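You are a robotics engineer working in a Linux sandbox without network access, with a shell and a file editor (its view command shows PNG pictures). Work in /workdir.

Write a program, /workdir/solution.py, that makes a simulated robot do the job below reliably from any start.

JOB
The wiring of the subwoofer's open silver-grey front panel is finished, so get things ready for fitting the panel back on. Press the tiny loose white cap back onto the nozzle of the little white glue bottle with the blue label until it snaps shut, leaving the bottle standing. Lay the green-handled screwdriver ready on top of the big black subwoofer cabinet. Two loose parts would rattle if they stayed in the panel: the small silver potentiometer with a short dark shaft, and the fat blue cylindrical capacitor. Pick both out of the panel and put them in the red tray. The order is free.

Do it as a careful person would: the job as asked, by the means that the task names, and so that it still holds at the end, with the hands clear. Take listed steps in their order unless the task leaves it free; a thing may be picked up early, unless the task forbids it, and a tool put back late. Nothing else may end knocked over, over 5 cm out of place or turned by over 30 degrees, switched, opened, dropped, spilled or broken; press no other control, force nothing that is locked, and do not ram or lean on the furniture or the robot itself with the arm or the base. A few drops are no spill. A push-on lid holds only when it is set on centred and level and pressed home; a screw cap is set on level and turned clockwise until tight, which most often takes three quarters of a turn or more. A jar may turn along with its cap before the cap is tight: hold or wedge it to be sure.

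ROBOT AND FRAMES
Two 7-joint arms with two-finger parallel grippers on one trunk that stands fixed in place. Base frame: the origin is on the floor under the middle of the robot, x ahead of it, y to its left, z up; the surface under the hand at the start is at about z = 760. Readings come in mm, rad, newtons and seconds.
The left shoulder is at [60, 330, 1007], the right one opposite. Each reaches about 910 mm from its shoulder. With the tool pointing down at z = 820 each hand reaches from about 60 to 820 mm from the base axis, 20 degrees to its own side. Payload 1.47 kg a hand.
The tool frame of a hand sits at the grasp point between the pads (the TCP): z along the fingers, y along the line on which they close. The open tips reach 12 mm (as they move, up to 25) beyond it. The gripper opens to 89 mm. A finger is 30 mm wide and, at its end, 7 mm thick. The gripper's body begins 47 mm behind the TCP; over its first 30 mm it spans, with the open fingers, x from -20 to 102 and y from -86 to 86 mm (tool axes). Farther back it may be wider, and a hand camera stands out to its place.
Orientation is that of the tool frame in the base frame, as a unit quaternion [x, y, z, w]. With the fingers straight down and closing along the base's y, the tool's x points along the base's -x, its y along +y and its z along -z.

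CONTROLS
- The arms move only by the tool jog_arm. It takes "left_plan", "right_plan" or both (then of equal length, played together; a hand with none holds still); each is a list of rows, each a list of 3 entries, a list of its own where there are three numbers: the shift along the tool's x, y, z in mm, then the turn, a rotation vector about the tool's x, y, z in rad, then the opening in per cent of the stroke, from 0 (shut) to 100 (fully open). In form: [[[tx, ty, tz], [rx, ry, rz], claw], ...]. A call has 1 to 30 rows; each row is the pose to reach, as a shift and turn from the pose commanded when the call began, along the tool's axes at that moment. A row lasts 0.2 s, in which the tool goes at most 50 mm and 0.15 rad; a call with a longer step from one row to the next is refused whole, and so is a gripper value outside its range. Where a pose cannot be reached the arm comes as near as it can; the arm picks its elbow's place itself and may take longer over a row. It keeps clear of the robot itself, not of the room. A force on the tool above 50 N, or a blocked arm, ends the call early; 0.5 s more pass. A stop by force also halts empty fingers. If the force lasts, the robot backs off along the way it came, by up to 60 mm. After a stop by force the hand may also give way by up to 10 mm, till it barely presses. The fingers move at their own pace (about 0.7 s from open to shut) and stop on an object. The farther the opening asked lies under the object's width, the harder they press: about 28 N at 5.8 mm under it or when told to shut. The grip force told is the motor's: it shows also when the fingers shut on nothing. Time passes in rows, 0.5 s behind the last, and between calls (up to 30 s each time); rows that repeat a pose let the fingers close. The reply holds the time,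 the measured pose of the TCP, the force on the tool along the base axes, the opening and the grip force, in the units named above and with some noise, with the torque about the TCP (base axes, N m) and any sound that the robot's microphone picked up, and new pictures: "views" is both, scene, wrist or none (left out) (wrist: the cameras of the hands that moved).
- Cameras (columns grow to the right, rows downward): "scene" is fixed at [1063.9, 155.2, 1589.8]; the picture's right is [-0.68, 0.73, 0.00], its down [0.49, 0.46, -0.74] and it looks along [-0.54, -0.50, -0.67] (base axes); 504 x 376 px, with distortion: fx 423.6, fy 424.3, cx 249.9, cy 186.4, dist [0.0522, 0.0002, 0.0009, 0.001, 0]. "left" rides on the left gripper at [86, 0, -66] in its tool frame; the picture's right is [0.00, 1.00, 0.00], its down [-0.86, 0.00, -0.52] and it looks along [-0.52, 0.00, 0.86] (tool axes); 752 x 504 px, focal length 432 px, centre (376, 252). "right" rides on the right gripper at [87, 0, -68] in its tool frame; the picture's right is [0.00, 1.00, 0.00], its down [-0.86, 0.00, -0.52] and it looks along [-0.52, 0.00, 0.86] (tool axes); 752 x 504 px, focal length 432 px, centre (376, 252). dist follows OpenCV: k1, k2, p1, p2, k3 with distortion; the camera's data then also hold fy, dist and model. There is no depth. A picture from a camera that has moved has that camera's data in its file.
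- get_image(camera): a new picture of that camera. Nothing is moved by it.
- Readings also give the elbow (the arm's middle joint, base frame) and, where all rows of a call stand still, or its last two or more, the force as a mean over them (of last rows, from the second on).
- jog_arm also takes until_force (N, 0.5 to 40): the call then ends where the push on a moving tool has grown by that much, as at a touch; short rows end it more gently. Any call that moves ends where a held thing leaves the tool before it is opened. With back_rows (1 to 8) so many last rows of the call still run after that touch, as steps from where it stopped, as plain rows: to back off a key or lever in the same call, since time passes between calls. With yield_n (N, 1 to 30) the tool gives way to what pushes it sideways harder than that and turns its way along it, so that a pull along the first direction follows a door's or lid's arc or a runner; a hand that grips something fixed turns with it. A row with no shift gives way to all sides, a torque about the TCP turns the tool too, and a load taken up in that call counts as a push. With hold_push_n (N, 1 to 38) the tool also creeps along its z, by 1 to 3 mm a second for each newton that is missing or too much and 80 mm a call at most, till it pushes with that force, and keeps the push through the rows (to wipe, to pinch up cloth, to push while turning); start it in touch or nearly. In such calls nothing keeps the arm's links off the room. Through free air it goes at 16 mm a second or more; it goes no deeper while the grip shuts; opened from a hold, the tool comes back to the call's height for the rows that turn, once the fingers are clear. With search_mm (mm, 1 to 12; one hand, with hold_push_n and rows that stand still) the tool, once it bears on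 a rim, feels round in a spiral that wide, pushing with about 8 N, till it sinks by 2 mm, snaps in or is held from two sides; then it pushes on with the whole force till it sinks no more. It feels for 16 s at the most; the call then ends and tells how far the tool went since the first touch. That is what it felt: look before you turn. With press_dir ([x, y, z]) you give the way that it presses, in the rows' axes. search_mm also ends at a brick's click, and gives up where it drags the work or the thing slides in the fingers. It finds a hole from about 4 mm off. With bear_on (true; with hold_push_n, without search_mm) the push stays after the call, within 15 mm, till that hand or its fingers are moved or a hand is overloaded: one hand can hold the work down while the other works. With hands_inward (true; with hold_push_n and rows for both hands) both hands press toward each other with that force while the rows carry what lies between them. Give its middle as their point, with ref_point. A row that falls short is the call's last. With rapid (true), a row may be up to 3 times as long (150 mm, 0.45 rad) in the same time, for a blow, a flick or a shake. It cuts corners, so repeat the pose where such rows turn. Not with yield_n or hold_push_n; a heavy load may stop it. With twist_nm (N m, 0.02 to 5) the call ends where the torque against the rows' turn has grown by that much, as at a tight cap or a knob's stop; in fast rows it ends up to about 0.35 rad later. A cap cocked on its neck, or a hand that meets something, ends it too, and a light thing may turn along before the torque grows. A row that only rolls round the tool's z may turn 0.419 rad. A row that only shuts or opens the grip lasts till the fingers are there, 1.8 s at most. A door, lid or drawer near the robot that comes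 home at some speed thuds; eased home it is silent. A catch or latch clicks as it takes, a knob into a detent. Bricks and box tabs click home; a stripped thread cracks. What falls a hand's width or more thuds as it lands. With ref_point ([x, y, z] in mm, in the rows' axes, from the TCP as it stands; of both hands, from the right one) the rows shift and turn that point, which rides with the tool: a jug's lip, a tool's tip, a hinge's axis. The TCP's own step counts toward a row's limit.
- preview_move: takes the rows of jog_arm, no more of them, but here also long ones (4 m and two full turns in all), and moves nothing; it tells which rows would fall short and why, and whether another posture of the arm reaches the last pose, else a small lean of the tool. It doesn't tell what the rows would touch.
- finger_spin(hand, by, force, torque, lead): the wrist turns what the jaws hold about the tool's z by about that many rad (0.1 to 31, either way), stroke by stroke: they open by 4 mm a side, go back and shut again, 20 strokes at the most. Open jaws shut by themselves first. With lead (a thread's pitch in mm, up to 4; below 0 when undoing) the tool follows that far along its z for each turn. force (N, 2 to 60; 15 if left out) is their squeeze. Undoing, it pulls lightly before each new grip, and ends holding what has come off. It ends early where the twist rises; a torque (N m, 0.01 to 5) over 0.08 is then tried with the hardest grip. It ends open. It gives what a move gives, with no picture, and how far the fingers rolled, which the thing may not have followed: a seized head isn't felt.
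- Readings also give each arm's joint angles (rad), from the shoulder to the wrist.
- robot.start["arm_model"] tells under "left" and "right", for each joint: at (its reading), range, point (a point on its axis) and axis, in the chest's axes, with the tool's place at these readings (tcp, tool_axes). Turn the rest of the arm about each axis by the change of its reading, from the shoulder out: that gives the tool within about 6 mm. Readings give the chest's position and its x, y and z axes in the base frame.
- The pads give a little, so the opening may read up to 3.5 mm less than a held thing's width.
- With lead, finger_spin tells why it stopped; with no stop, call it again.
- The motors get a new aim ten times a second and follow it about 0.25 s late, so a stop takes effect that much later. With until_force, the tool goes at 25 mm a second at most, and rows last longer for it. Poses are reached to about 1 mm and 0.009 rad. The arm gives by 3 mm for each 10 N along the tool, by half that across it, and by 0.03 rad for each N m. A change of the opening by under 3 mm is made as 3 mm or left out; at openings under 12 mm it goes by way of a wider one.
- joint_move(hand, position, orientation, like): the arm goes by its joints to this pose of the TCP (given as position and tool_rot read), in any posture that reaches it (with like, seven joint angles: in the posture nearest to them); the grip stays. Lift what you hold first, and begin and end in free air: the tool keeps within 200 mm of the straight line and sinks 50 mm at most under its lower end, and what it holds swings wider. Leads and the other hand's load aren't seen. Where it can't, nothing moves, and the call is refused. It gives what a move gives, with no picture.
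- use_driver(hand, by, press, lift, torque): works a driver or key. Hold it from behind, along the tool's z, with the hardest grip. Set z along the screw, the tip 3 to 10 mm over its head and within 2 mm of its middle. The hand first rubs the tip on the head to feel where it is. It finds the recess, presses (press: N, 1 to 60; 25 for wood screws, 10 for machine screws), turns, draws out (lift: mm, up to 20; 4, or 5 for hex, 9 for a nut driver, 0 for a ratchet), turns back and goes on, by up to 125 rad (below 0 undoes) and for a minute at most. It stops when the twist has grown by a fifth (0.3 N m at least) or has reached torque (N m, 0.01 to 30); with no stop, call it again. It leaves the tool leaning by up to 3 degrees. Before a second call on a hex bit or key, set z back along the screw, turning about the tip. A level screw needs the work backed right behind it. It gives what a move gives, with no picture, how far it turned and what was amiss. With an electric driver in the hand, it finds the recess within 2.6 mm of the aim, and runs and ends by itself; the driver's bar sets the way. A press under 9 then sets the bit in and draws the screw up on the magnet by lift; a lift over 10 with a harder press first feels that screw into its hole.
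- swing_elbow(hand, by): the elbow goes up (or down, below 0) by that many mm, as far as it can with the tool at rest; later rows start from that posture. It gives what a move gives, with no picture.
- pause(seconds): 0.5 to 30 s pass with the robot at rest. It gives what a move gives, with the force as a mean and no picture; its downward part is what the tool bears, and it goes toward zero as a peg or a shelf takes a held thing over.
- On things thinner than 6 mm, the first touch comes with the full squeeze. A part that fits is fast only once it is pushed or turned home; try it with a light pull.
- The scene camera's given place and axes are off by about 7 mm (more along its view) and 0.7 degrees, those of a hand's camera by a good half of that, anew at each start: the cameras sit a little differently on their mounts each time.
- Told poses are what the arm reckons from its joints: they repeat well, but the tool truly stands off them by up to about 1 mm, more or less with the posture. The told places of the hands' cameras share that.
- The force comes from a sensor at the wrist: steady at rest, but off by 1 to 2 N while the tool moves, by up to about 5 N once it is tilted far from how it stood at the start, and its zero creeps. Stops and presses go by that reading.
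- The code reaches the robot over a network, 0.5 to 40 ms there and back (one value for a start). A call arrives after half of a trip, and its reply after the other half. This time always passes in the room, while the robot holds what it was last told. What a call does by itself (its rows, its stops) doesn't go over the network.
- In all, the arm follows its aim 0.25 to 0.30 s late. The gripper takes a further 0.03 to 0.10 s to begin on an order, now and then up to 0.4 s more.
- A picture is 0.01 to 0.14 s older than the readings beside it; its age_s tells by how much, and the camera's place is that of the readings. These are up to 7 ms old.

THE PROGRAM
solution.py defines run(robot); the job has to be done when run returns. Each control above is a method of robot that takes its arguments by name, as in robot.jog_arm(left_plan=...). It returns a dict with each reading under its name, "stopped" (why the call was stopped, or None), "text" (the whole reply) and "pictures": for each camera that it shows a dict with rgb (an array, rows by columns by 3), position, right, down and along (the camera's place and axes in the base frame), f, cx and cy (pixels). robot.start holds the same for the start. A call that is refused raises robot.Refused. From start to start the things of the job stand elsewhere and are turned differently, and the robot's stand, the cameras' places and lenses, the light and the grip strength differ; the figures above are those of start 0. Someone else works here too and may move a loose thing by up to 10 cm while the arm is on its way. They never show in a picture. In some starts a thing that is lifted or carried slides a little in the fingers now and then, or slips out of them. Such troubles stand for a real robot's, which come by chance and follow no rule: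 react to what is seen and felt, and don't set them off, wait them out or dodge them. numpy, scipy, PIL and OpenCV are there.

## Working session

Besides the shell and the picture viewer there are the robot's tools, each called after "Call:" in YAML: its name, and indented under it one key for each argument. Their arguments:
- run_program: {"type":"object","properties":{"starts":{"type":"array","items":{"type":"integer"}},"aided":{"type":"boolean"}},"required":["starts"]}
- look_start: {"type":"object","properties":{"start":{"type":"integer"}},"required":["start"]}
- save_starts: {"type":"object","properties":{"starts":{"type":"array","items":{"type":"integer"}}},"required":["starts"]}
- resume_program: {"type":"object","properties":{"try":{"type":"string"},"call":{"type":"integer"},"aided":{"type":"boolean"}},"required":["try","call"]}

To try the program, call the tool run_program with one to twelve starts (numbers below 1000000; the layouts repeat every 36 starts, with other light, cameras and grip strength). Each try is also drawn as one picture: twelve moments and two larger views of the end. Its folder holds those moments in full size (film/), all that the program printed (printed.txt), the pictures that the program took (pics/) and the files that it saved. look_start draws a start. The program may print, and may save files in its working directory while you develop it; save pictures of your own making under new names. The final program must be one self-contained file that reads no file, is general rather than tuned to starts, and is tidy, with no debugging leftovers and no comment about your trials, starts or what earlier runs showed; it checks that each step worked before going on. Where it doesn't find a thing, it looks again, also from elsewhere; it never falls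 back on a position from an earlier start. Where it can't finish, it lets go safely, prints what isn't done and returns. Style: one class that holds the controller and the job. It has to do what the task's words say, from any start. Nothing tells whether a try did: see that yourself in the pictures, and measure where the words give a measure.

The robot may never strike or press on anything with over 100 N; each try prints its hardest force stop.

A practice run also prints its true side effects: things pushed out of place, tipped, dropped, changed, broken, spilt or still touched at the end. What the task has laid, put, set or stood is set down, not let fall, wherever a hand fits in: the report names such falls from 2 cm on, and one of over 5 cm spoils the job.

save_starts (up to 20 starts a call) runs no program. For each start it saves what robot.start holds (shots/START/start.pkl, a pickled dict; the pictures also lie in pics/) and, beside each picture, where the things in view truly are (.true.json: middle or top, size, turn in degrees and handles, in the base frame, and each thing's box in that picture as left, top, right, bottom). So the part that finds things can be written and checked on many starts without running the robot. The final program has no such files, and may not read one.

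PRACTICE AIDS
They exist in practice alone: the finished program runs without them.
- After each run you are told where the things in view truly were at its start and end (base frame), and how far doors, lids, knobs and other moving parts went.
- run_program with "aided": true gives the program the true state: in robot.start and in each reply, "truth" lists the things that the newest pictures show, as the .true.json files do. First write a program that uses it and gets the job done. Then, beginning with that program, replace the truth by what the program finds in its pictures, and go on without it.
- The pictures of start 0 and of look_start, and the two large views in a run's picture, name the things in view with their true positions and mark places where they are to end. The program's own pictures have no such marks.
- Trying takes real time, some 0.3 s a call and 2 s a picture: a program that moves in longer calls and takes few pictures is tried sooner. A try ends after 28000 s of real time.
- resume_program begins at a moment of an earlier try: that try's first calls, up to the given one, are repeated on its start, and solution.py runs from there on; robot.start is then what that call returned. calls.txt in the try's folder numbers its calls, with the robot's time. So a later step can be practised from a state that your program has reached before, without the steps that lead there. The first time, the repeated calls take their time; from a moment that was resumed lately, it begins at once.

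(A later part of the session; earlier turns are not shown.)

```bash
cd /workdir; mkdir -p dev; cat > dev/truth.py <<'E'
import json,pickle,numpy as np
def truth(s):
    T={}
    for c in ['scene','right','left']:
        for t in json.load(open(f'/workdir/shots/{s}/pics/000_{c}.true.json'))['things']:
            n=t['name']+(' top' if 'top' in t else '')
            T.setdefault(n,dict(t)); 
            if 'box' in t: T[n]['box_'+c]=t['box']
    return T
def start(s): return pickle.load(open(f'/workdir/shots/{s}/start.pkl','rb'))
E
cd dev; python3 -c "
from truth import *
for n in ['instant glue bottle','glue cap','green screwdriver','subwoofer cabinet','loose potentiometer','blue capacitor','red scrap tray','red solder spool','black test probe']:
    print(n)
    for s in range(36):
        t=truth(s).get(n)
        print(' ',s,*( [t[k] for k in ['centre','size','yaw','tilt','foot_top_z']] if t else [None]), [k[4] for k in (t or {}) if k.startswith('box_')])
for s in range(36):
    d=start(s); print(s,d['left_position'],d['right_position'],d['chest position'],d['pictures']['scene']['position'],d['pictures']['right']['f'], d['pictures']['left']['f'])
print(set(k for s in range(36) for k in truth(s)))
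" | sed 's/\.0//g'
```

```text
instant glue bottle
  0 [559, -505, 811] [36, 22, 101] 118 0 [760, 861] ['s', 'r', 'l']
  1 [793, 65, 811] [36, 22, 101] 138 0 [760, 861] ['s', 'r', 'l']
  2 [585, -499, 811] [36, 22, 101] -92 0 [760, 861] ['s', 'r', 'l']
  3 [777, 74, 811] [36, 22, 101] -155 0 [760, 861] ['s', 'r', 'l']
  4 [660, -511, 811] [36, 22, 101] 104 0 [760, 861] ['s', 'r', 'l']
  5 [427, -474, 811] [36, 22, 101] 54 0 [760, 861] ['s', 'r', 'l']
  6 [797, 87, 811] [36, 22, 101] 130 0 [760, 861] ['s', 'r', 'l']
  7 [750, 100, 811] [36, 22, 101] 99 0 [760, 861] ['s', 'r', 'l']
  8 [798, 89, 811] [36, 22, 101] -163 0 [760, 861] ['r', 'l']
  9 [776, 77, 811] [36, 22, 101] 23 0 [760, 861] ['s', 'r', 'l']
  10 [655, -500, 811] [36, 22, 101] 29 0 [760, 861] ['s', 'r', 'l']
  11 [599, -552, 811] [36, 22, 101] -135 0 [760, 861] ['s', 'r']
  12 [755, 102, 811] [36, 22, 101] 168 0 [760, 861] ['s', 'r', 'l']
  13 [826, 46, 811] [36, 22, 101] -112 0 [760, 861] ['s', 'r', 'l']
  14 [783, 66, 811] [36, 22, 101] -49 0 [760, 861] ['s', 'r', 'l']
  15 [832, 57, 811] [36, 22, 101] -173 0 [760, 861] ['s', 'r', 'l']
  16 [775, 68, 811] [36, 22, 101] -100 0 [760, 861] ['s', 'r', 'l']
  17 [838, 39, 811] [36, 22, 101] 78 0 [760, 861] ['s', 'r', 'l']
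  18 [788, 77, 811] [36, 22, 101] -105 0 [760, 861] ['s', 'r', 'l']
  19 [556, -511, 811] [36, 22, 101] 169 0 [760, 861] ['s', 'r', 'l']
  20 [547, -487, 811] [36, 22, 101] -42 0 [760, 861] ['s', 'r', 'l']
  21 [567, -490, 811] [36, 22, 101] 24 0 [760, 861] ['s', 'r', 'l']
  22 [735, 154, 811] [36, 22, 101] -36 0 [760, 861] ['s', 'r', 'l']
  23 [643, -504, 811] [36, 22, 101] 123 0 [760, 861] ['s', 'r', 'l']
  24 [729, 112, 811] [36, 22, 101] -166 0 [760, 861] ['s', 'r', 'l']
  25 [752, 147, 811] [36, 22, 101] 134 0 [760, 861] ['s', 'r', 'l']
  26 [548, -491, 811] [36, 22, 101] 38 0 [760, 861] ['s', 'r']
  27 [805, 79, 811] [36, 22, 101] -173 0 [760, 861] ['s', 'r', 'l']
  28 [823, 16, 811] [36, 22, 101] 110 0 [760, 861] ['s', 'r', 'l']
  29 [565, -497, 811] [36, 22, 101] 133 0 [760, 861] ['s', 'r', 'l']
  30 [770, 69, 811] [36, 22, 101] 109 0 [760, 861] ['s', 'r', 'l']
  31 [819, 54, 811] [36, 22, 101] 7 0 [760, 861] ['s', 'r', 'l']
  32 [780, 99, 811] [36, 22, 101] 21 0 [760, 861] ['s', 'r', 'l']
  33 [758, 83, 811] [36, 22, 101] 28 0 [760, 861] ['s', 'l']
  34 [779, 88, 811] [36, 22, 101] 122 0 [760, 861] ['s', 'r', 'l']
  35 [790, 94, 811] [36, 22, 101] -12 0 [760, 861] ['s', 'r', 'l']
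glue cap
  0 [460, -470, 766] [10, 10, 13] -90 0 [760, 773] ['r', 'l']
  1 None []
  2 None []
  3 None []
  4 None []
  5 None []
  6 None []
  7 None []
  8 None []
  9 None []
  10 None []
  11 None []
  12 None []
  13 None []
  14 None []
  15 None []
  16 None []
  17 None []
  18 None []
  19 None []
  20 None []
  21 None []
  22 None []
  23 None []
  24 None []
  25 None []
  26 None []
  27 None []
  28 None []
  29 None []
  30 None []
  31 None []
  32 None []
  33 None []
  34 None []
  35 None []
green screwdriver
  0 [500, -495, 774] [170, 24, 28] -90 0 [760, 788] ['s', 'r', 'l']
  1 [739, 39, 774] [170, 24, 28] -45 0 [760, 788] ['s', 'r', 'l']
  2 [500, -495, 774] [170, 24, 28] -90 0 [760, 788] ['s', 'r', 'l']
  3 [739, 39, 774] [170, 24, 28] -45 0 [760, 788] ['s', 'r', 'l']
  4 [600, -495, 774] [170, 24, 28] -90 0 [760, 788] ['s', 'r', 'l']
  5 [350, -495, 774] [170, 24, 28] -90 0 [760, 788] ['s', 'r', 'l']
  6 [739, 39, 774] [170, 24, 28] -45 0 [760, 788] ['s', 'r', 'l']
  7 [704, 74, 774] [170, 24, 28] -45 0 [760, 788] ['s', 'r', 'l']
  8 [739, 39, 774] [170, 24, 28] -45 0 [760, 788] ['s', 'r', 'l']
  9 [739, 39, 774] [170, 24, 28] -45 0 [760, 788] ['s', 'r', 'l']
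  10 [600, -495, 774] [170, 24, 28] -90 0 [760, 788] ['s', 'r', 'l']
  11 [550, -545, 774] [170, 24, 28] -90 0 [760, 788] ['s', 'r', 'l']
  12 [739, 39, 774] [170, 24, 28] -45 0 [760, 788] ['s', 'r', 'l']
  13 [774, 4, 774] [170, 24, 28] -45 0 [760, 788] ['s', 'r', 'l']
  14 [739, 39, 774] [170, 24, 28] -45 0 [760, 788] ['s', 'r', 'l']
  15 [774, 4, 774] [170, 24, 28] -45 0 [760, 788] ['s', 'r', 'l']
  16 [739, 39, 774] [170, 24, 28] -45 0 [760, 788] ['s', 'r', 'l']
  17 [810, -32, 774] [170, 24, 28] -45 0 [760, 788] ['s', 'r', 'l']
  18 [739, 39, 774] [170, 24, 28] -45 0 [760, 788] ['s', 'r', 'l']
  19 [500, -545, 774] [170, 24, 28] -90 0 [760, 788] ['s', 'r', 'l']
  20 [500, -495, 774] [170, 24, 28] -90 0 [760, 788] ['s', 'r', 'l']
  21 [500, -495, 774] [170, 24, 28] -90 0 [760, 788] ['s', 'r', 'l']
  22 [704, 75, 774] [170, 24, 28] -45 0 [760, 788] ['s', 'r', 'l']
  23 [600, -495, 774] [170, 24, 28] -90 0 [760, 788] ['s', 'r', 'l']
  24 [704, 74, 774] [170, 24, 28] -45 0 [760, 788] ['s', 'r', 'l']
  25 [704, 75, 774] [170, 24, 28] -45 0 [760, 788] ['s', 'r', 'l']
  26 [500, -495, 774] [170, 24, 28] -90 0 [760, 788] ['s', 'r', 'l']
  27 [739, 39, 774] [170, 24, 28] -45 0 [760, 788] ['s', 'r', 'l']
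  28 [810, -31, 774] [170, 24, 28] -45 0 [760, 788] ['s', 'r', 'l']
  29 [500, -495, 774] [170, 24, 28] -90 0 [760, 788] ['s', 'r', 'l']
  30 [739, 39, 774] [170, 24, 28] -45 0 [760, 788] ['s', 'r', 'l']
  31 [774, 4, 774] [170, 24, 28] -45 0 [760, 788] ['s', 'r', 'l']
  32 [739, 39, 774] [170, 24, 28] -45 0 [760, 788] ['s', 'r', 'l']
  33 [739, 39, 774] [170, 24, 28] -45 0 [760, 788] ['s', 'r', 'l']
  34 [739, 39, 774] [170, 24, 28] -45 0 [760, 788] ['s', 'r', 'l']
  35 [739, 39, 774] [170, 24, 28] -45 0 [760, 788] ['s', 'r', 'l']
subwoofer cabinet
  0 [823, -276, 880] [173, 240, 260] -78 90 [760, 1000] ['s', 'r', 'l']
  1 [812, 422, 880] [173, 240, 260] -32 90 [760, 1000] ['s', 'r', 'l']
  2 [823, -276, 880] [173, 240, 260] -78 90 [760, 1000] ['s', 'r', 'l']
  3 [812, 422, 880] [173, 240, 260] -33 90 [760, 1000] ['s', 'r', 'l']
  4 [923, -276, 880] [173, 240, 260] -78 90 [760, 1000] ['s', 'r', 'l']
  5 [673, -276, 880] [173, 240, 260] -78 90 [760, 1000] ['s', 'r', 'l']
  6 [812, 422, 880] [173, 240, 260] -32 90 [760, 1000] ['s', 'r', 'l']
  7 [777, 457, 880] [173, 240, 260] -33 90 [760, 1000] ['s', 'r', 'l']
  8 [812, 422, 880] [173, 240, 260] -32 90 [760, 1000] ['s', 'l']
  9 [812, 422, 880] [173, 240, 260] -32 90 [760, 1000] ['s', 'r', 'l']
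  10 [923, -276, 880] [173, 240, 260] -78 90 [760, 1000] ['s', 'r', 'l']
  11 [873, -326, 880] [173, 240, 260] -78 90 [760, 1000] ['s', 'r', 'l']
  12 [812, 422, 880] [173, 240, 260] -32 90 [760, 1000] ['s', 'r', 'l']
  13 [848, 387, 880] [173, 240, 260] -32 90 [760, 1000] ['s', 'r', 'l']
  14 [812, 422, 880] [173, 240, 260] -33 90 [760, 1000] ['s', 'r', 'l']
  15 [848, 387, 880] [173, 240, 260] -32 90 [760, 1000] ['s', 'r', 'l']
  16 [812, 422, 880] [173, 240, 260] -33 90 [760, 1000] ['s', 'l']
  17 [883, 351, 880] [173, 240, 260] -33 90 [760, 1000] ['s', 'r', 'l']
  18 [812, 422, 880] [173, 240, 260] -32 90 [760, 1000] ['s', 'r', 'l']
  19 [823, -326, 880] [173, 240, 260] -78 90 [760, 1000] ['s', 'r', 'l']
  20 [823, -276, 880] [173, 240, 260] -78 90 [760, 1000] ['s', 'r', 'l']
  21 [823, -276, 880] [173, 240, 260] -78 90 [760, 1000] ['s', 'r', 'l']
  22 [777, 457, 880] [173, 240, 260] -32 90 [760, 1000] ['s', 'r', 'l']
  23 [923, -276, 880] [173, 240, 260] -78 90 [760, 1000] ['s', 'r', 'l']
  24 [777, 457, 880] [173, 240, 260] -33 90 [760, 1000] ['s', 'r', 'l']
  25 [777, 457, 880] [173, 240, 260] -32 90 [760, 1000] ['s', 'r', 'l']
  26 [823, -276, 880] [173, 240, 260] -78 90 [760, 1000] ['s', 'r', 'l']
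  27 [812, 422, 880] [173, 240, 260] -32 90 [760, 1000] ['s', 'r', 'l']
  28 [883, 351, 880] [173, 240, 260] -32 90 [760, 1000] ['s', 'r', 'l']
  29 [823, -276, 880] [173, 240, 260] -78 90 [760, 1000] ['s', 'r', 'l']
  30 [812, 422, 880] [173, 240, 260] -32 90 [760, 1000] ['s', 'r', 'l']
  31 [848, 387, 880] [173, 240, 260] -32 90 [760, 1000] ['s', 'r', 'l']
  32 [812, 422, 880] [173, 240, 260] -32 90 [760, 1000] ['s', 'r', 'l']
  33 [812, 422, 880] [173, 240, 260] -33 90 [760, 1000] ['s', 'l']
  34 [812, 422, 880] [173, 240, 260] -33 90 [760, 1000] ['s', 'r', 'l']
  35 [812, 422, 880] [173, 240, 260] -33 90 [760, 1000] ['s', 'r', 'l']
loose potentiometer
  0 [556, -276, 783] [16, 21, 24] -90 5 [770, 796] ['s', 'r', 'l']
  1 [624, 234, 783] [16, 21, 24] -45 5 [770, 796] ['s', 'r', 'l']
  2 [556, -276, 783] [16, 21, 24] -90 5 [770, 796] ['s', 'r', 'l']
  3 [624, 233, 783] [16, 21, 24] -45 5 [770, 796] ['s', 'r', 'l']
  4 [656, -276, 783] [16, 21, 24] -90 5 [770, 796] ['s', 'r', 'l']
  5 [406, -276, 783] [16, 21, 24] -90 5 [770, 796] ['s', 'r', 'l']
  6 [624, 234, 783] [16, 21, 24] -45 5 [770, 796] ['s', 'r', 'l']
  7 [588, 269, 783] [16, 21, 24] -45 5 [770, 796] ['s', 'r', 'l']
  8 [624, 234, 783] [16, 21, 24] -45 5 [770, 796] ['s', 'l']
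  9 [624, 234, 783] [16, 21, 24] -45 5 [770, 796] ['s', 'r', 'l']
  10 [656, -276, 783] [16, 21, 24] -90 5 [770, 796] ['s', 'r', 'l']
  11 [606, -326, 783] [16, 21, 24] -90 5 [770, 796] ['s', 'r', 'l']
  12 [624, 234, 783] [16, 21, 24] -45 5 [770, 796] ['s', 'r', 'l']
  13 [659, 198, 783] [16, 21, 24] -45 5 [770, 796] ['s', 'r', 'l']
  14 [624, 233, 783] [16, 21, 24] -45 5 [770, 796] ['s', 'r', 'l']
  15 [659, 198, 783] [16, 21, 24] -45 5 [770, 796] ['s', 'r', 'l']
  16 [624, 233, 783] [16, 21, 24] -45 5 [770, 796] ['s', 'l']
  17 [694, 163, 783] [16, 21, 24] -45 5 [770, 796] ['s', 'r', 'l']
  18 [624, 234, 783] [16, 21, 24] -45 5 [770, 796] ['s', 'r', 'l']
  19 [556, -326, 783] [16, 21, 24] -90 5 [770, 796] ['s', 'r', 'l']
  20 [556, -276, 783] [16, 21, 24] -90 5 [770, 796] ['s', 'r', 'l']
  21 [556, -276, 783] [16, 21, 24] -90 5 [770, 796] ['s', 'r', 'l']
  22 [588, 269, 783] [16, 21, 24] -45 5 [770, 796] ['s', 'r', 'l']
  23 [656, -276, 783] [16, 21, 24] -90 5 [770, 796] ['s', 'r']
  24 [588, 269, 783] [16, 21, 24] -45 5 [770, 796] ['s', 'r', 'l']
  25 [588, 269, 783] [16, 21, 24] -45 5 [770, 796] ['s', 'r', 'l']
  26 [556, -276, 783] [16, 21, 24] -90 5 [770, 796] ['s', 'r', 'l']
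  27 [624, 234, 783] [16, 21, 24] -45 5 [770, 796] ['s', 'r', 'l']
  28 [694, 163, 783] [16, 21, 24] -45 5 [770, 796] ['s', 'r', 'l']
  29 [556, -276, 783] [16, 21, 24] -90 5 [770, 796] ['s', 'r', 'l']
  30 [624, 234, 783] [16, 21, 24] -45 5 [770, 796] ['s', 'r', 'l']
  31 [659, 198, 783] [16, 21, 24] -45 5 [770, 796] ['s', 'r', 'l']
  32 [624, 234, 783] [16, 21, 24] -45 5 [770, 796] ['s', 'r', 'l']
  33 [624, 233, 783] [16, 21, 24] -45 5 [770, 796] ['s', 'l']
  34 [624, 233, 783] [16, 21, 24] -45 5 [770, 796] ['s', 'r', 'l']
  35 [624, 233, 783] [16, 21, 24] -45 5 [770, 796] ['s', 'r', 'l']
blue capacitor
  0 [544, -357, 784] [21, 21, 40] 0 90 [772, 797] ['s', 'r', 'l']
  1 [672, 168, 784] [21, 21, 40] 45 90 [772, 797] ['s', 'r', 'l']
  2 [544, -357, 784] [21, 21, 40] 0 90 [772, 797] ['s', 'r', 'l']
  3 [672, 168, 784] [21, 21, 40] 45 90 [772, 797] ['s', 'r', 'l']
  4 [644, -357, 784] [21, 21, 40] 0 90 [772, 797] ['s', 'r', 'l']
  5 [394, -357, 784] [21, 21, 40] 0 90 [772, 797] ['s', 'r', 'l']
  6 [672, 168, 784] [21, 21, 40] 45 90 [772, 797] ['s', 'r', 'l']
  7 [637, 203, 784] [21, 21, 40] 45 90 [772, 797] ['s', 'r', 'l']
  8 [672, 168, 784] [21, 21, 40] 45 90 [772, 797] ['s', 'l']
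  9 [672, 168, 784] [21, 21, 40] 45 90 [772, 797] ['s', 'r', 'l']
  10 [644, -357, 784] [21, 21, 40] 0 90 [772, 797] ['s', 'r', 'l']
  11 [594, -407, 784] [21, 21, 40] 0 90 [772, 797] ['s', 'r', 'l']
  12 [672, 168, 784] [21, 21, 40] 45 90 [772, 797] ['s', 'r', 'l']
  13 [708, 133, 784] [21, 21, 40] 45 90 [772, 797] ['s', 'r', 'l']
  14 [672, 168, 784] [21, 21, 40] 45 90 [772, 797] ['s', 'r', 'l']
  15 [708, 133, 784] [21, 21, 40] 45 90 [772, 797] ['s', 'r', 'l']
  16 [672, 168, 784] [21, 21, 40] 45 90 [772, 797] ['s', 'l']
  17 [743, 97, 784] [21, 21, 40] 45 90 [772, 797] ['s', 'r', 'l']
  18 [672, 168, 784] [21, 21, 40] 45 90 [772, 797] ['s', 'r', 'l']
  19 [544, -407, 784] [21, 21, 40] 0 90 [772, 797] ['s', 'r', 'l']
  20 [544, -357, 784] [21, 21, 40] 0 90 [772, 797] ['s', 'r', 'l']
  21 [544, -357, 784] [21, 21, 40] 0 90 [772, 797] ['s', 'r', 'l']
  22 [637, 204, 784] [21, 21, 40] 45 90 [772, 797] ['s', 'r', 'l']
  23 [644, -357, 784] [21, 21, 40] 0 90 [772, 797] ['s', 'r', 'l']
  24 [637, 203, 784] [21, 21, 40] 45 90 [772, 797] ['s', 'r', 'l']
  25 [637, 204, 784] [21, 21, 40] 45 90 [772, 797] ['s', 'r', 'l']
  26 [544, -357, 784] [21, 21, 40] 0 90 [772, 797] ['s', 'r', 'l']
  27 [672, 168, 784] [21, 21, 40] 45 90 [772, 797] ['s', 'r', 'l']
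  28 [743, 98, 784] [21, 21, 40] 45 90 [772, 797] ['s', 'r', 'l']
  29 [544, -357, 784] [21, 21, 40] 0 90 [772, 797] ['s', 'r', 'l']
  30 [672, 168, 784] [21, 21, 40] 45 90 [772, 797] ['s', 'r', 'l']
  31 [708, 133, 784] [21, 21, 40] 45 90 [772, 797] ['s', 'r', 'l']
  32 [672, 168, 784] [21, 21, 40] 45 90 [772, 797] ['s', 'r', 'l']
  33 [672, 168, 784] [21, 21, 40] 45 90 [772, 797] ['s', 'l']
  34 [672, 168, 784] [21, 21, 40] 45 90 [772, 797] ['s', 'r', 'l']
  35 [672, 168, 784] [21, 21, 40] 45 90 [772, 797] ['s', 'r', 'l']
red scrap tray
  0 [520, 20, 772] [120, 90, 25] -90 0 [760, 785] ['s', 'r', 'l']
  1 None []
  2 None []
  3 None []
  4 None []
  5 None []
  6 None []
  7 None []
  8 None []
  9 None []
  10 [620, 20, 772] [120, 90, 25] -90 0 [760, 785] ['s', 'r', 'l']
  11 None []
  12 None []
  13 None []
  14 None []
  15 None []
  16 None []
  17 None []
  18 None []
  19 [520, -30, 772] [120, 90, 25] -90 0 [760, 785] ['s', 'r', 'l']
  20 None []
  21 None []
  22 None []
  23 None []
  24 None []
  25 None []
  26 [520, 20, 772] [120, 90, 25] -90 0 [760, 785] ['s', 'r', 'l']
  27 [389, 417, 772] [120, 90, 25] -45 0 [760, 785] ['s', 'r', 'l']
  28 None []
  29 None []
  30 None []
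  31 None []
  32 None []
  33 None []
  34 None []
  35 None []
red solder spool
  0 [542, -78, 800] [59, 75, 80] 110 0 [760, 840] ['s', 'r', 'l']
  1 [474, 364, 800] [59, 75, 80] 155 0 [760, 840] ['s', 'r', 'l']
  2 None []
  3 None []
  4 None []
  5 [392, -78, 800] [59, 75, 80] 110 0 [760, 840] ['s', 'r', 'l']
  6 None []
  7 None []
  8 None []
  9 None []
  10 [642, -78, 800] [59, 75, 80] 110 0 [760, 840] ['s', 'r', 'l']
  11 None []
  12 None []
  13 None []
  14 None []
  15 None []
  16 None []
  17 [544, 293, 800] [59, 75, 80] 155 0 [760, 840] ['s', 'r', 'l']
  18 [474, 364, 800] [59, 75, 80] 155 0 [760, 840] ['s', 'r', 'l']
  19 [542, -128, 800] [59, 75, 80] 110 0 [760, 840] ['s', 'r', 'l']
  20 None []
  21 None []
  22 None []
  23 None []
  24 None []
  25 None []
  26 [542, -78, 800] [59, 75, 80] 110 0 [760, 840] ['s', 'r', 'l']
  27 [474, 364, 800] [59, 75, 80] 155 0 [760, 840] ['s', 'r', 'l']
  28 None []
  29 None []
  30 None []
  31 None []
  32 None []
  33 None []
  34 None []
  35 None []
black test probe
  0 [458, -536, 766] [108, 14, 14] 90 4 [757, 776] ['s', 'r']
  1 None []
  2 None []
  3 None []
  4 None []
  5 None []
  6 None []
  7 None []
  8 None []
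  9 None []
  10 None []
  11 None []
  12 None []
  13 None []
  14 None []
  15 None []
  16 None []
  17 None []
  18 None []
  19 None []
  20 None []
  21 None []
  22 None []
  23 None []
  24 None []
  25 None []
  26 None []
  27 None []
  28 None []
  29 None []
  30 None []
  31 None []
  32 None []
  33 None []
  34 None []
  35 None []
0 [318.9, -33.8, 1152.2] [435.6, -491.7, 1177.7] [-0, 0.1, 1007.2] [1063.9  155.2 1589.8] 431.8 431.8
1 [312.1, 236.9, 1191.6] [383.3, -80.4, 1204.9] [-0.2, -0.1, 1006.9] [ 653.6 1040.8 1965.3] 431.8 431.8
2 [320.3, -6.8, 1231.1] [373.7, -480.5, 1214.9] [0, -0.1, 1007.1] [ 952.7  148.1 1732.3] 431.8 431.8
3 [315.7, 231.7, 1244.4] [387.8, -58.5, 1220.5] [0, 0.1, 1007] [ 353.7  728.  1719.1] 431.8 431.8
4 [317.1, -47.4, 1152.1] [392.5, -512.1, 1221.7] [-0, -0.1, 1006.9] [ 650.8  498.4 1483.3] 431.8 431.8
5 [314.6, -59.5, 1206.6] [314.9, -339.3, 1224] [-0.1, 0.1, 1007] [ 915.  -564.3 1682.6] 431.8 431.8
6 [325.9, 217.5, 1254.9] [313.4, -68.1, 1237.9] [0, 0.1, 1007.1] [ 319.2  879.4 1613.9] 431.8 431.8
7 [269.2, 284.6, 1244.6] [385.6, -67.5, 1188.1] [-0, -0, 1007] [ 495.3 -489.6 1423.3] 431.8 431.8
8 [301.4, 249.5, 1235.5] [320, -466.4, 1172.7] [0.1, 0, 1007] [ 521.8 1094.7 1557.1] 431.8 431.8
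9 [323.1, 221.4, 1221.6] [312.8, -70.3, 1232.9] [0, 0, 1007] [1275.2 -201.4 1452.2] 431.8 431.8
10 [391.3, -18.7, 1152.1] [257.6, -384.4, 1256.9] [0, -0.1, 1006.9] [  55.8 -806.3 1456.2] 431.8 431.8
11 [318.8, -33.6, 1152.2] [367.1, -496.6, 1211.1] [-0.2, 0, 1007] [ 736.   429.7 1527.3] 431.8 431.8
12 [303.9, 246.4, 1236.1] [387.5, -54.4, 1227.6] [-0.2, -0.3, 1007.1] [ 428.9  917.4 1585.8] 431.8 431.8
13 [307.2, 242.7, 1256.4] [382.6, -80.5, 1200.1] [0.1, -0.1, 1007.1] [ 603.  -554.9 1439.3] 431.8 431.8
14 [299.1, 252.2, 1254.8] [389, -43.3, 1192.4] [0, -0.1, 1007.2] [1061.5 -200.  1604.6] 431.8 431.8
15 [321.8, 222.1, 1215.1] [312.9, -66.4, 1246.5] [0.1, 0.1, 1007.1] [ 939.6 -424.9 1614.5] 431.8 431.8
16 [309.5, 239.5, 1233] [414, -517.6, 1227.6] [0, 0, 1006.9] [-1000e-01  9.4350e+02  1.5761e+03] 431.8 431.8
17 [329.1, 212.1, 1175.5] [380.6, -93.3, 1203.6] [-0.2, 0, 1007.1] [ 124.9  651.5 1520.4] 431.8 431.8
18 [317.3, 229.4, 1188.4] [316.2, -53.8, 1263.4] [-0.2, -0.1, 1006.7] [ 748.4 -317.8 1735.9] 431.8 431.8
19 [319, -30.3, 1152.1] [334.3, -420, 1271.3] [-0, -0.2, 1007] [1014.8  177.6 1645.6] 431.8 431.8
20 [316.2, -50.2, 1187.2] [331.6, -435.1, 1269.6] [-0.2, 0.2, 1006.9] [ 667.6  411.1 1589.3] 431.8 431.8
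21 [320.1, -12.1, 1193.4] [319.1, -335.4, 1261.1] [-0.2, -0, 1007.1] [ 675.6  294.8 1693.4] 431.8 431.8
22 [289.5, 265.2, 1220.8] [319.8, -22.2, 1209.3] [0.2, -0.1, 1007] [1070.   -79.3 1652.2] 431.8 431.8
23 [319.4, -23.7, 1152.1] [280.7, -408.1, 1271.8] [-0.1, -0, 1007.2] [ 629.3  337.7 1740.5] 431.8 431.8
24 [314, 234.1, 1206] [319.5, -24.6, 1225.5] [-0.1, 0.1, 1007] [ 752.   849.1 1690.3] 431.8 431.8
25 [268.2, 285.5, 1227.6] [317.6, -39, 1228.7] [-0, -0, 1006.9] [1328.4  377.4 1507.6] 431.8 431.8
26 [390.9, -17.2, 1151.7] [381, -534.7, 1215.2] [0.2, 0, 1006.9] [ 855.9  381.  1549.7] 431.8 431.8
27 [334.1, 320.4, 1178.4] [317.7, -40, 1237.1] [0, -0.2, 1007] [ 686.5  886.  1655.1] 431.8 431.8
28 [332.5, 207.6, 1185.6] [315.7, -54, 1267.5] [-0.1, 0.1, 1007.1] [1207.8 -525.1 1955.9] 431.8 431.8
29 [320.3, -8.4, 1241.7] [373.9, -439.3, 1248.4] [-0.1, 0.1, 1007] [ 875.3  336.  1637.8] 431.8 431.8
30 [310.2, 239.2, 1205.3] [319.1, -30.4, 1241.5] [0, -0, 1006.9] [1118.7  -57.  1697.2] 431.8 431.8
31 [311.1, 238, 1240.2] [313.6, -66.4, 1238.3] [-0, -0, 1007] [ 320.6  812.8 1628.1] 431.8 431.8
32 [303.1, 247.3, 1237] [382.4, -83.9, 1225] [-0, 0, 1007] [ 655.9 -438.1 1589. ] 431.8 431.8
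33 [311.7, 237.1, 1262.2] [415.3, -515, 1152] [0, 0, 1006.8] [ 130.8  919.  1677.4] 431.8 431.8
34 [283.9, 270, 1226.4] [317.8, -39.2, 1258.6] [0.1, -0, 1007.1] [ 349.9  868.9 1642.7] 431.8 431.8
35 [303.3, 247.7, 1245.5] [315.1, -58.9, 1258.4] [0.2, -0.1, 1007] [ 535.8 -508.9 1548.8] 431.8 431.8
{'green screwdriver', 'red scrap tray top', 'glue cap', 'red scrap tray', 'blue capacitor', 'lilac wire', 'red solder spool', 'ribbon cable wire', 'loose potentiometer', 'black test probe', 'instant glue bottle', 'subwoofer cabinet', 'lilac signal wire', 'red test probe'}
```

```bash
cd /workdir/dev; python3 -c "
from truth import *
import cv2
for s in [1,2,5]:
    print(s, json.dumps(truth(s))[:2500])
def sheet(ss,name):
    rows=[]
    for s in ss:
        d=start(s)['pictures']
        sc=cv2.resize(d['scene']['rgb'],(676,504))
        r=np.hstack([d['right']['rgb'],d['left']['rgb'],sc]).copy()
        cv2.putText(r,str(s),(10,30),0,1,(255,255,0),2)
        rows.append(r)
    cv2.imwrite(name,np.vstack(rows)[...,::-1])
sheet([0,1,2],'s0.png');sheet([4,5,7],'s1.png');sheet([11,17,22],'s2.png')
"
```

```text
1 {"instant glue bottle": {"name": "instant glue bottle", "centre": [793.0, 65.0, 811.0], "size": [36.0, 22.0, 101.0], "yaw": 138.0, "tilt": 0, "foot_top_z": [760.0, 861.0], "box": [199, 162, 211, 187], "box_scene": [199, 162, 211, 187], "box_right": [456, 343, 483, 402], "box_left": [258, 381, 283, 443]}, "green screwdriver": {"name": "green screwdriver", "centre": [739.0, 39.0, 774.0], "size": [170.0, 24.0, 28.0], "yaw": -45.0, "tilt": 0, "foot_top_z": [760.0, 788.0], "box": [204, 160, 244, 191], "box_scene": [204, 160, 244, 191], "box_right": [412, 293, 504, 361], "box_left": [219, 337, 290, 398]}, "subwoofer cabinet": {"name": "subwoofer cabinet", "centre": [812.0, 422.0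, 880.0], "size": [173.0, 240.0, 260.0], "yaw": -32.0, "tilt": 90, "foot_top_z": [760.0, 1000.0], "box": [115, 187, 244, 345], "box_scene": [115, 187, 244, 345], "box_right": [601, 287, 752, 504], "box_left": [394, 332, 567, 504]}, "loose potentiometer": {"name": "loose potentiometer", "centre": [624.0, 234.0, 783.0], "size": [16.0, 21.0, 24.0], "yaw": -45.0, "tilt": 5, "foot_top_z": [770.0, 796.0], "box": [256, 221, 264, 229], "box_scene": [256, 221, 264, 229], "box_right": [595, 259, 614, 277], "box_left": [365, 308, 381, 326]}, "red scrap tray top": {"name": "red scrap tray", "top": [389.0, 417.0, 763.0], "size": [104.0, 74.0], "yaw": -45.0}, "blue capacitor": {"name": "blue capacitor", "centre": [672.0, 168.0, 784.0], "size": [21.0, 21.0, 40.0], "yaw": 45.0, "tilt": 90, "foot_top_z": [772.0, 797.0], "box": [236, 199, 251, 212], "box_scene": [236, 199, 251, 212], "box_right": [535, 285, 569, 313], "box_left": [317, 331, 344, 358]}, "red solder spool": {"name": "red solder spool", "centre": [474.0, 364.0, 800.0], "size": [59.0, 75.0, 80.0], "yaw": 155.0, "tilt": 0, "foot_top_z": [760.0, 840.0], "box": [304, 245, 328, 280], "box_scene": [304, 245, 328, 280], "box_right": [717, 135, 752, 183], "box_left": [458, 199, 521, 272]}}
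2 {"instant glue bottle": {"name": "instant glue bottle", "centre": [585.0, -499.0, 811.0], "size": [36.0, 22.0, 101.0], "yaw": -92.0, "tilt": 0, "foot_top_z": [760.0, 861.0], "box": [184, 190, 196, 216], "box_scene": [184, 190, 196, 216], "box_right": [345, 235, 372, 284], "box_left": [0, 253, 56, 297]}, "green screwdriver": {"name": "green screwdriver", "centre": [500.0, -495.0, 774.0], "size": [170.0, 24.0, 28.0], "yaw": -90.0, "tilt": 0, "foot_top_z": [760.0, 788.0], "box": [195, 178, 235, 213], "box_scene": [195, 178, 235, 213], "box_right": [295, 179, 428, 200], "box_left": [0, 202, 80, 222]}, "subwoofer cabinet": {"name": "subwoofer cabinet", "centre": [823.0, -276.0, 880.0], "size": [173.0, 240.0, 260.0], "yaw": -78.0, "tilt": 90, "foot_top_z": [760.0, 1000.0], "box": [68, 210, 231, 379], "box_scene": [68, 210, 231, 379], "box_right": [431, 295, 593, 504], "box_left": [159, 308, 293, 504]}, "loose potentiometer": {"name": "loose potentiometer", "centre": [556.0, -276.0, 783.0], "size": [16.0, 21.0, 24.0], "yaw": -90.0, "tilt": 5, "foot_top_z": [770.0, 796.0], "box": [246, 246, 255, 255], "box_scene": [246, 246, 255, 255], "box_right": [518, 220, 532, 239], "box_left": [178, 240, 192, 258]}, "red scrap tray top": {"name": "red scrap tray", "top": [520.0, 20.0, 763.0], "size": [104.0, 74.0], "yaw": -90.0}, "blue capacitor": {"name": "blue capacitor", "centre": [544.0, -357.0, 784.0], "size": [21.0, 21.0, 40.0], "yaw": 0.0, "tilt": 90, "foot_top_z": [772.0, 797.0], "box": [226, 222, 240, 236], "box_scene": [226, 222, 240, 236], "box_right": [451, 216, 484, 233], "box_left": [104, 236, 141, 252]}}
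5 {"instant glue bottle": {"name": "instant glue bottle", "centre": [427.0, -474.0, 811.0], "size": [36.0, 22.0, 101.0], "yaw": 54.0, "tilt": 0, "foot_top_z": [760.0, 861.0], "box": [191, 218, 205, 241], "box_scene": [191, 218, 205, 241], "box_right": [248, 157, 284, 202], "box_left": [0, 165, 56, 206]}, "green screwdriver": {"name": "green screwdriver", "centre": [350.0, -495.0, 774.0], "size": [170.0, 24.0, 28.0], "yaw": -90.0, "tilt": 0, "foot_top_z": [760.0, 788.0], "box": [154, 202, 210, 229], "box_scene": [154, 202, 210, 229], "box_right": [169, 98, 315, 122], "box_left": [0, 104, 67, 129]}, "subwoofer cabinet": {"name": "subwoofer cabinet", "centre": [673.0, -276.0, 880.0], "size": [173.0, 240.0, 260.0], "yaw": -78.0, "tilt": 90, "foot_top_z": [760.0, 1000.0], "box": [247, 183, 395, 349], "box_scene": [247, 183, 395, 349], "box_right": [323, 237, 513, 504], "box_left": [25, 246, 311, 504]}, "loose potentiometer": {"name": "loose potentiometer", "centre": [406.0, -276.0, 783.0], "size": [16.0, 21.0, 24.0], "yaw": -90.0, "tilt": 5, "foot_top_z": [770.0, 796.0], "box": [254, 199, 260, 206], "box_scene": [254, 199, 260, 206], "box_right": [419, 147, 432, 167], "box_left": [183, 154, 200, 175]}, "red scrap tray top": {"name": "red scrap tray", "top": [370.0, 20.0, 763.0], "size": [104.0, 74.0], "yaw": -90.0}, "blue capacitor": {"name": "blue capacitor", "centre": [394.0, -357.0, 784.0], "size": [21.0, 21.0, 40.0], "yaw": 0.0, "tilt": 90, "foot_top_z": [772.0, 797.0], "box": [224, 202, 239, 214], "box_scene": [224, 202, 239, 214], "box_right": [343, 141, 377, 160], "box_left": [95, 148, 139, 168]}, "red solder spool": {"name": "red solder spool", "centre": [392.0, -78.0, 800.0], "size": [59.0, 75.0, 80.0], "yaw": 110.0, "tilt": 0, "foot_top_z": [760.0, 840.0], "box": [304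, 158, 327, 188], "box_scene": [304, 158, 327, 188], "box_right": [560, 126, 641, 196], "box_left": [330, 132, 385, 206]}, "lilac signal wire": {"name": "lilac signal wire", "centre": [427.0, -366.0, 796.0], "corners": [[441.0, -347.0, 794.0], [441.0, -347.0, 794.0], [415.0, -384.0, 790.0], [415.0, -384.0, 790.0]], "top_z": 799.0, "box_right": [336, 174, 367, 196], "box_left": [97, 183, 133, 206]}, "ribbon cable wire": {"name": "ribbon cable wire", "centre": [511.0, -275.0, 833.0], "corners": [[544.0, -258.0, 908.0], [544.0, -258.0, 908.0], [465.0, -286.0, 785.0], [463.0, -293.0, 786.0]], "top_z": 908.0, "box_right": [411, 199, 450, 313], "box_left": [185, 208, 206, 328]}}
```

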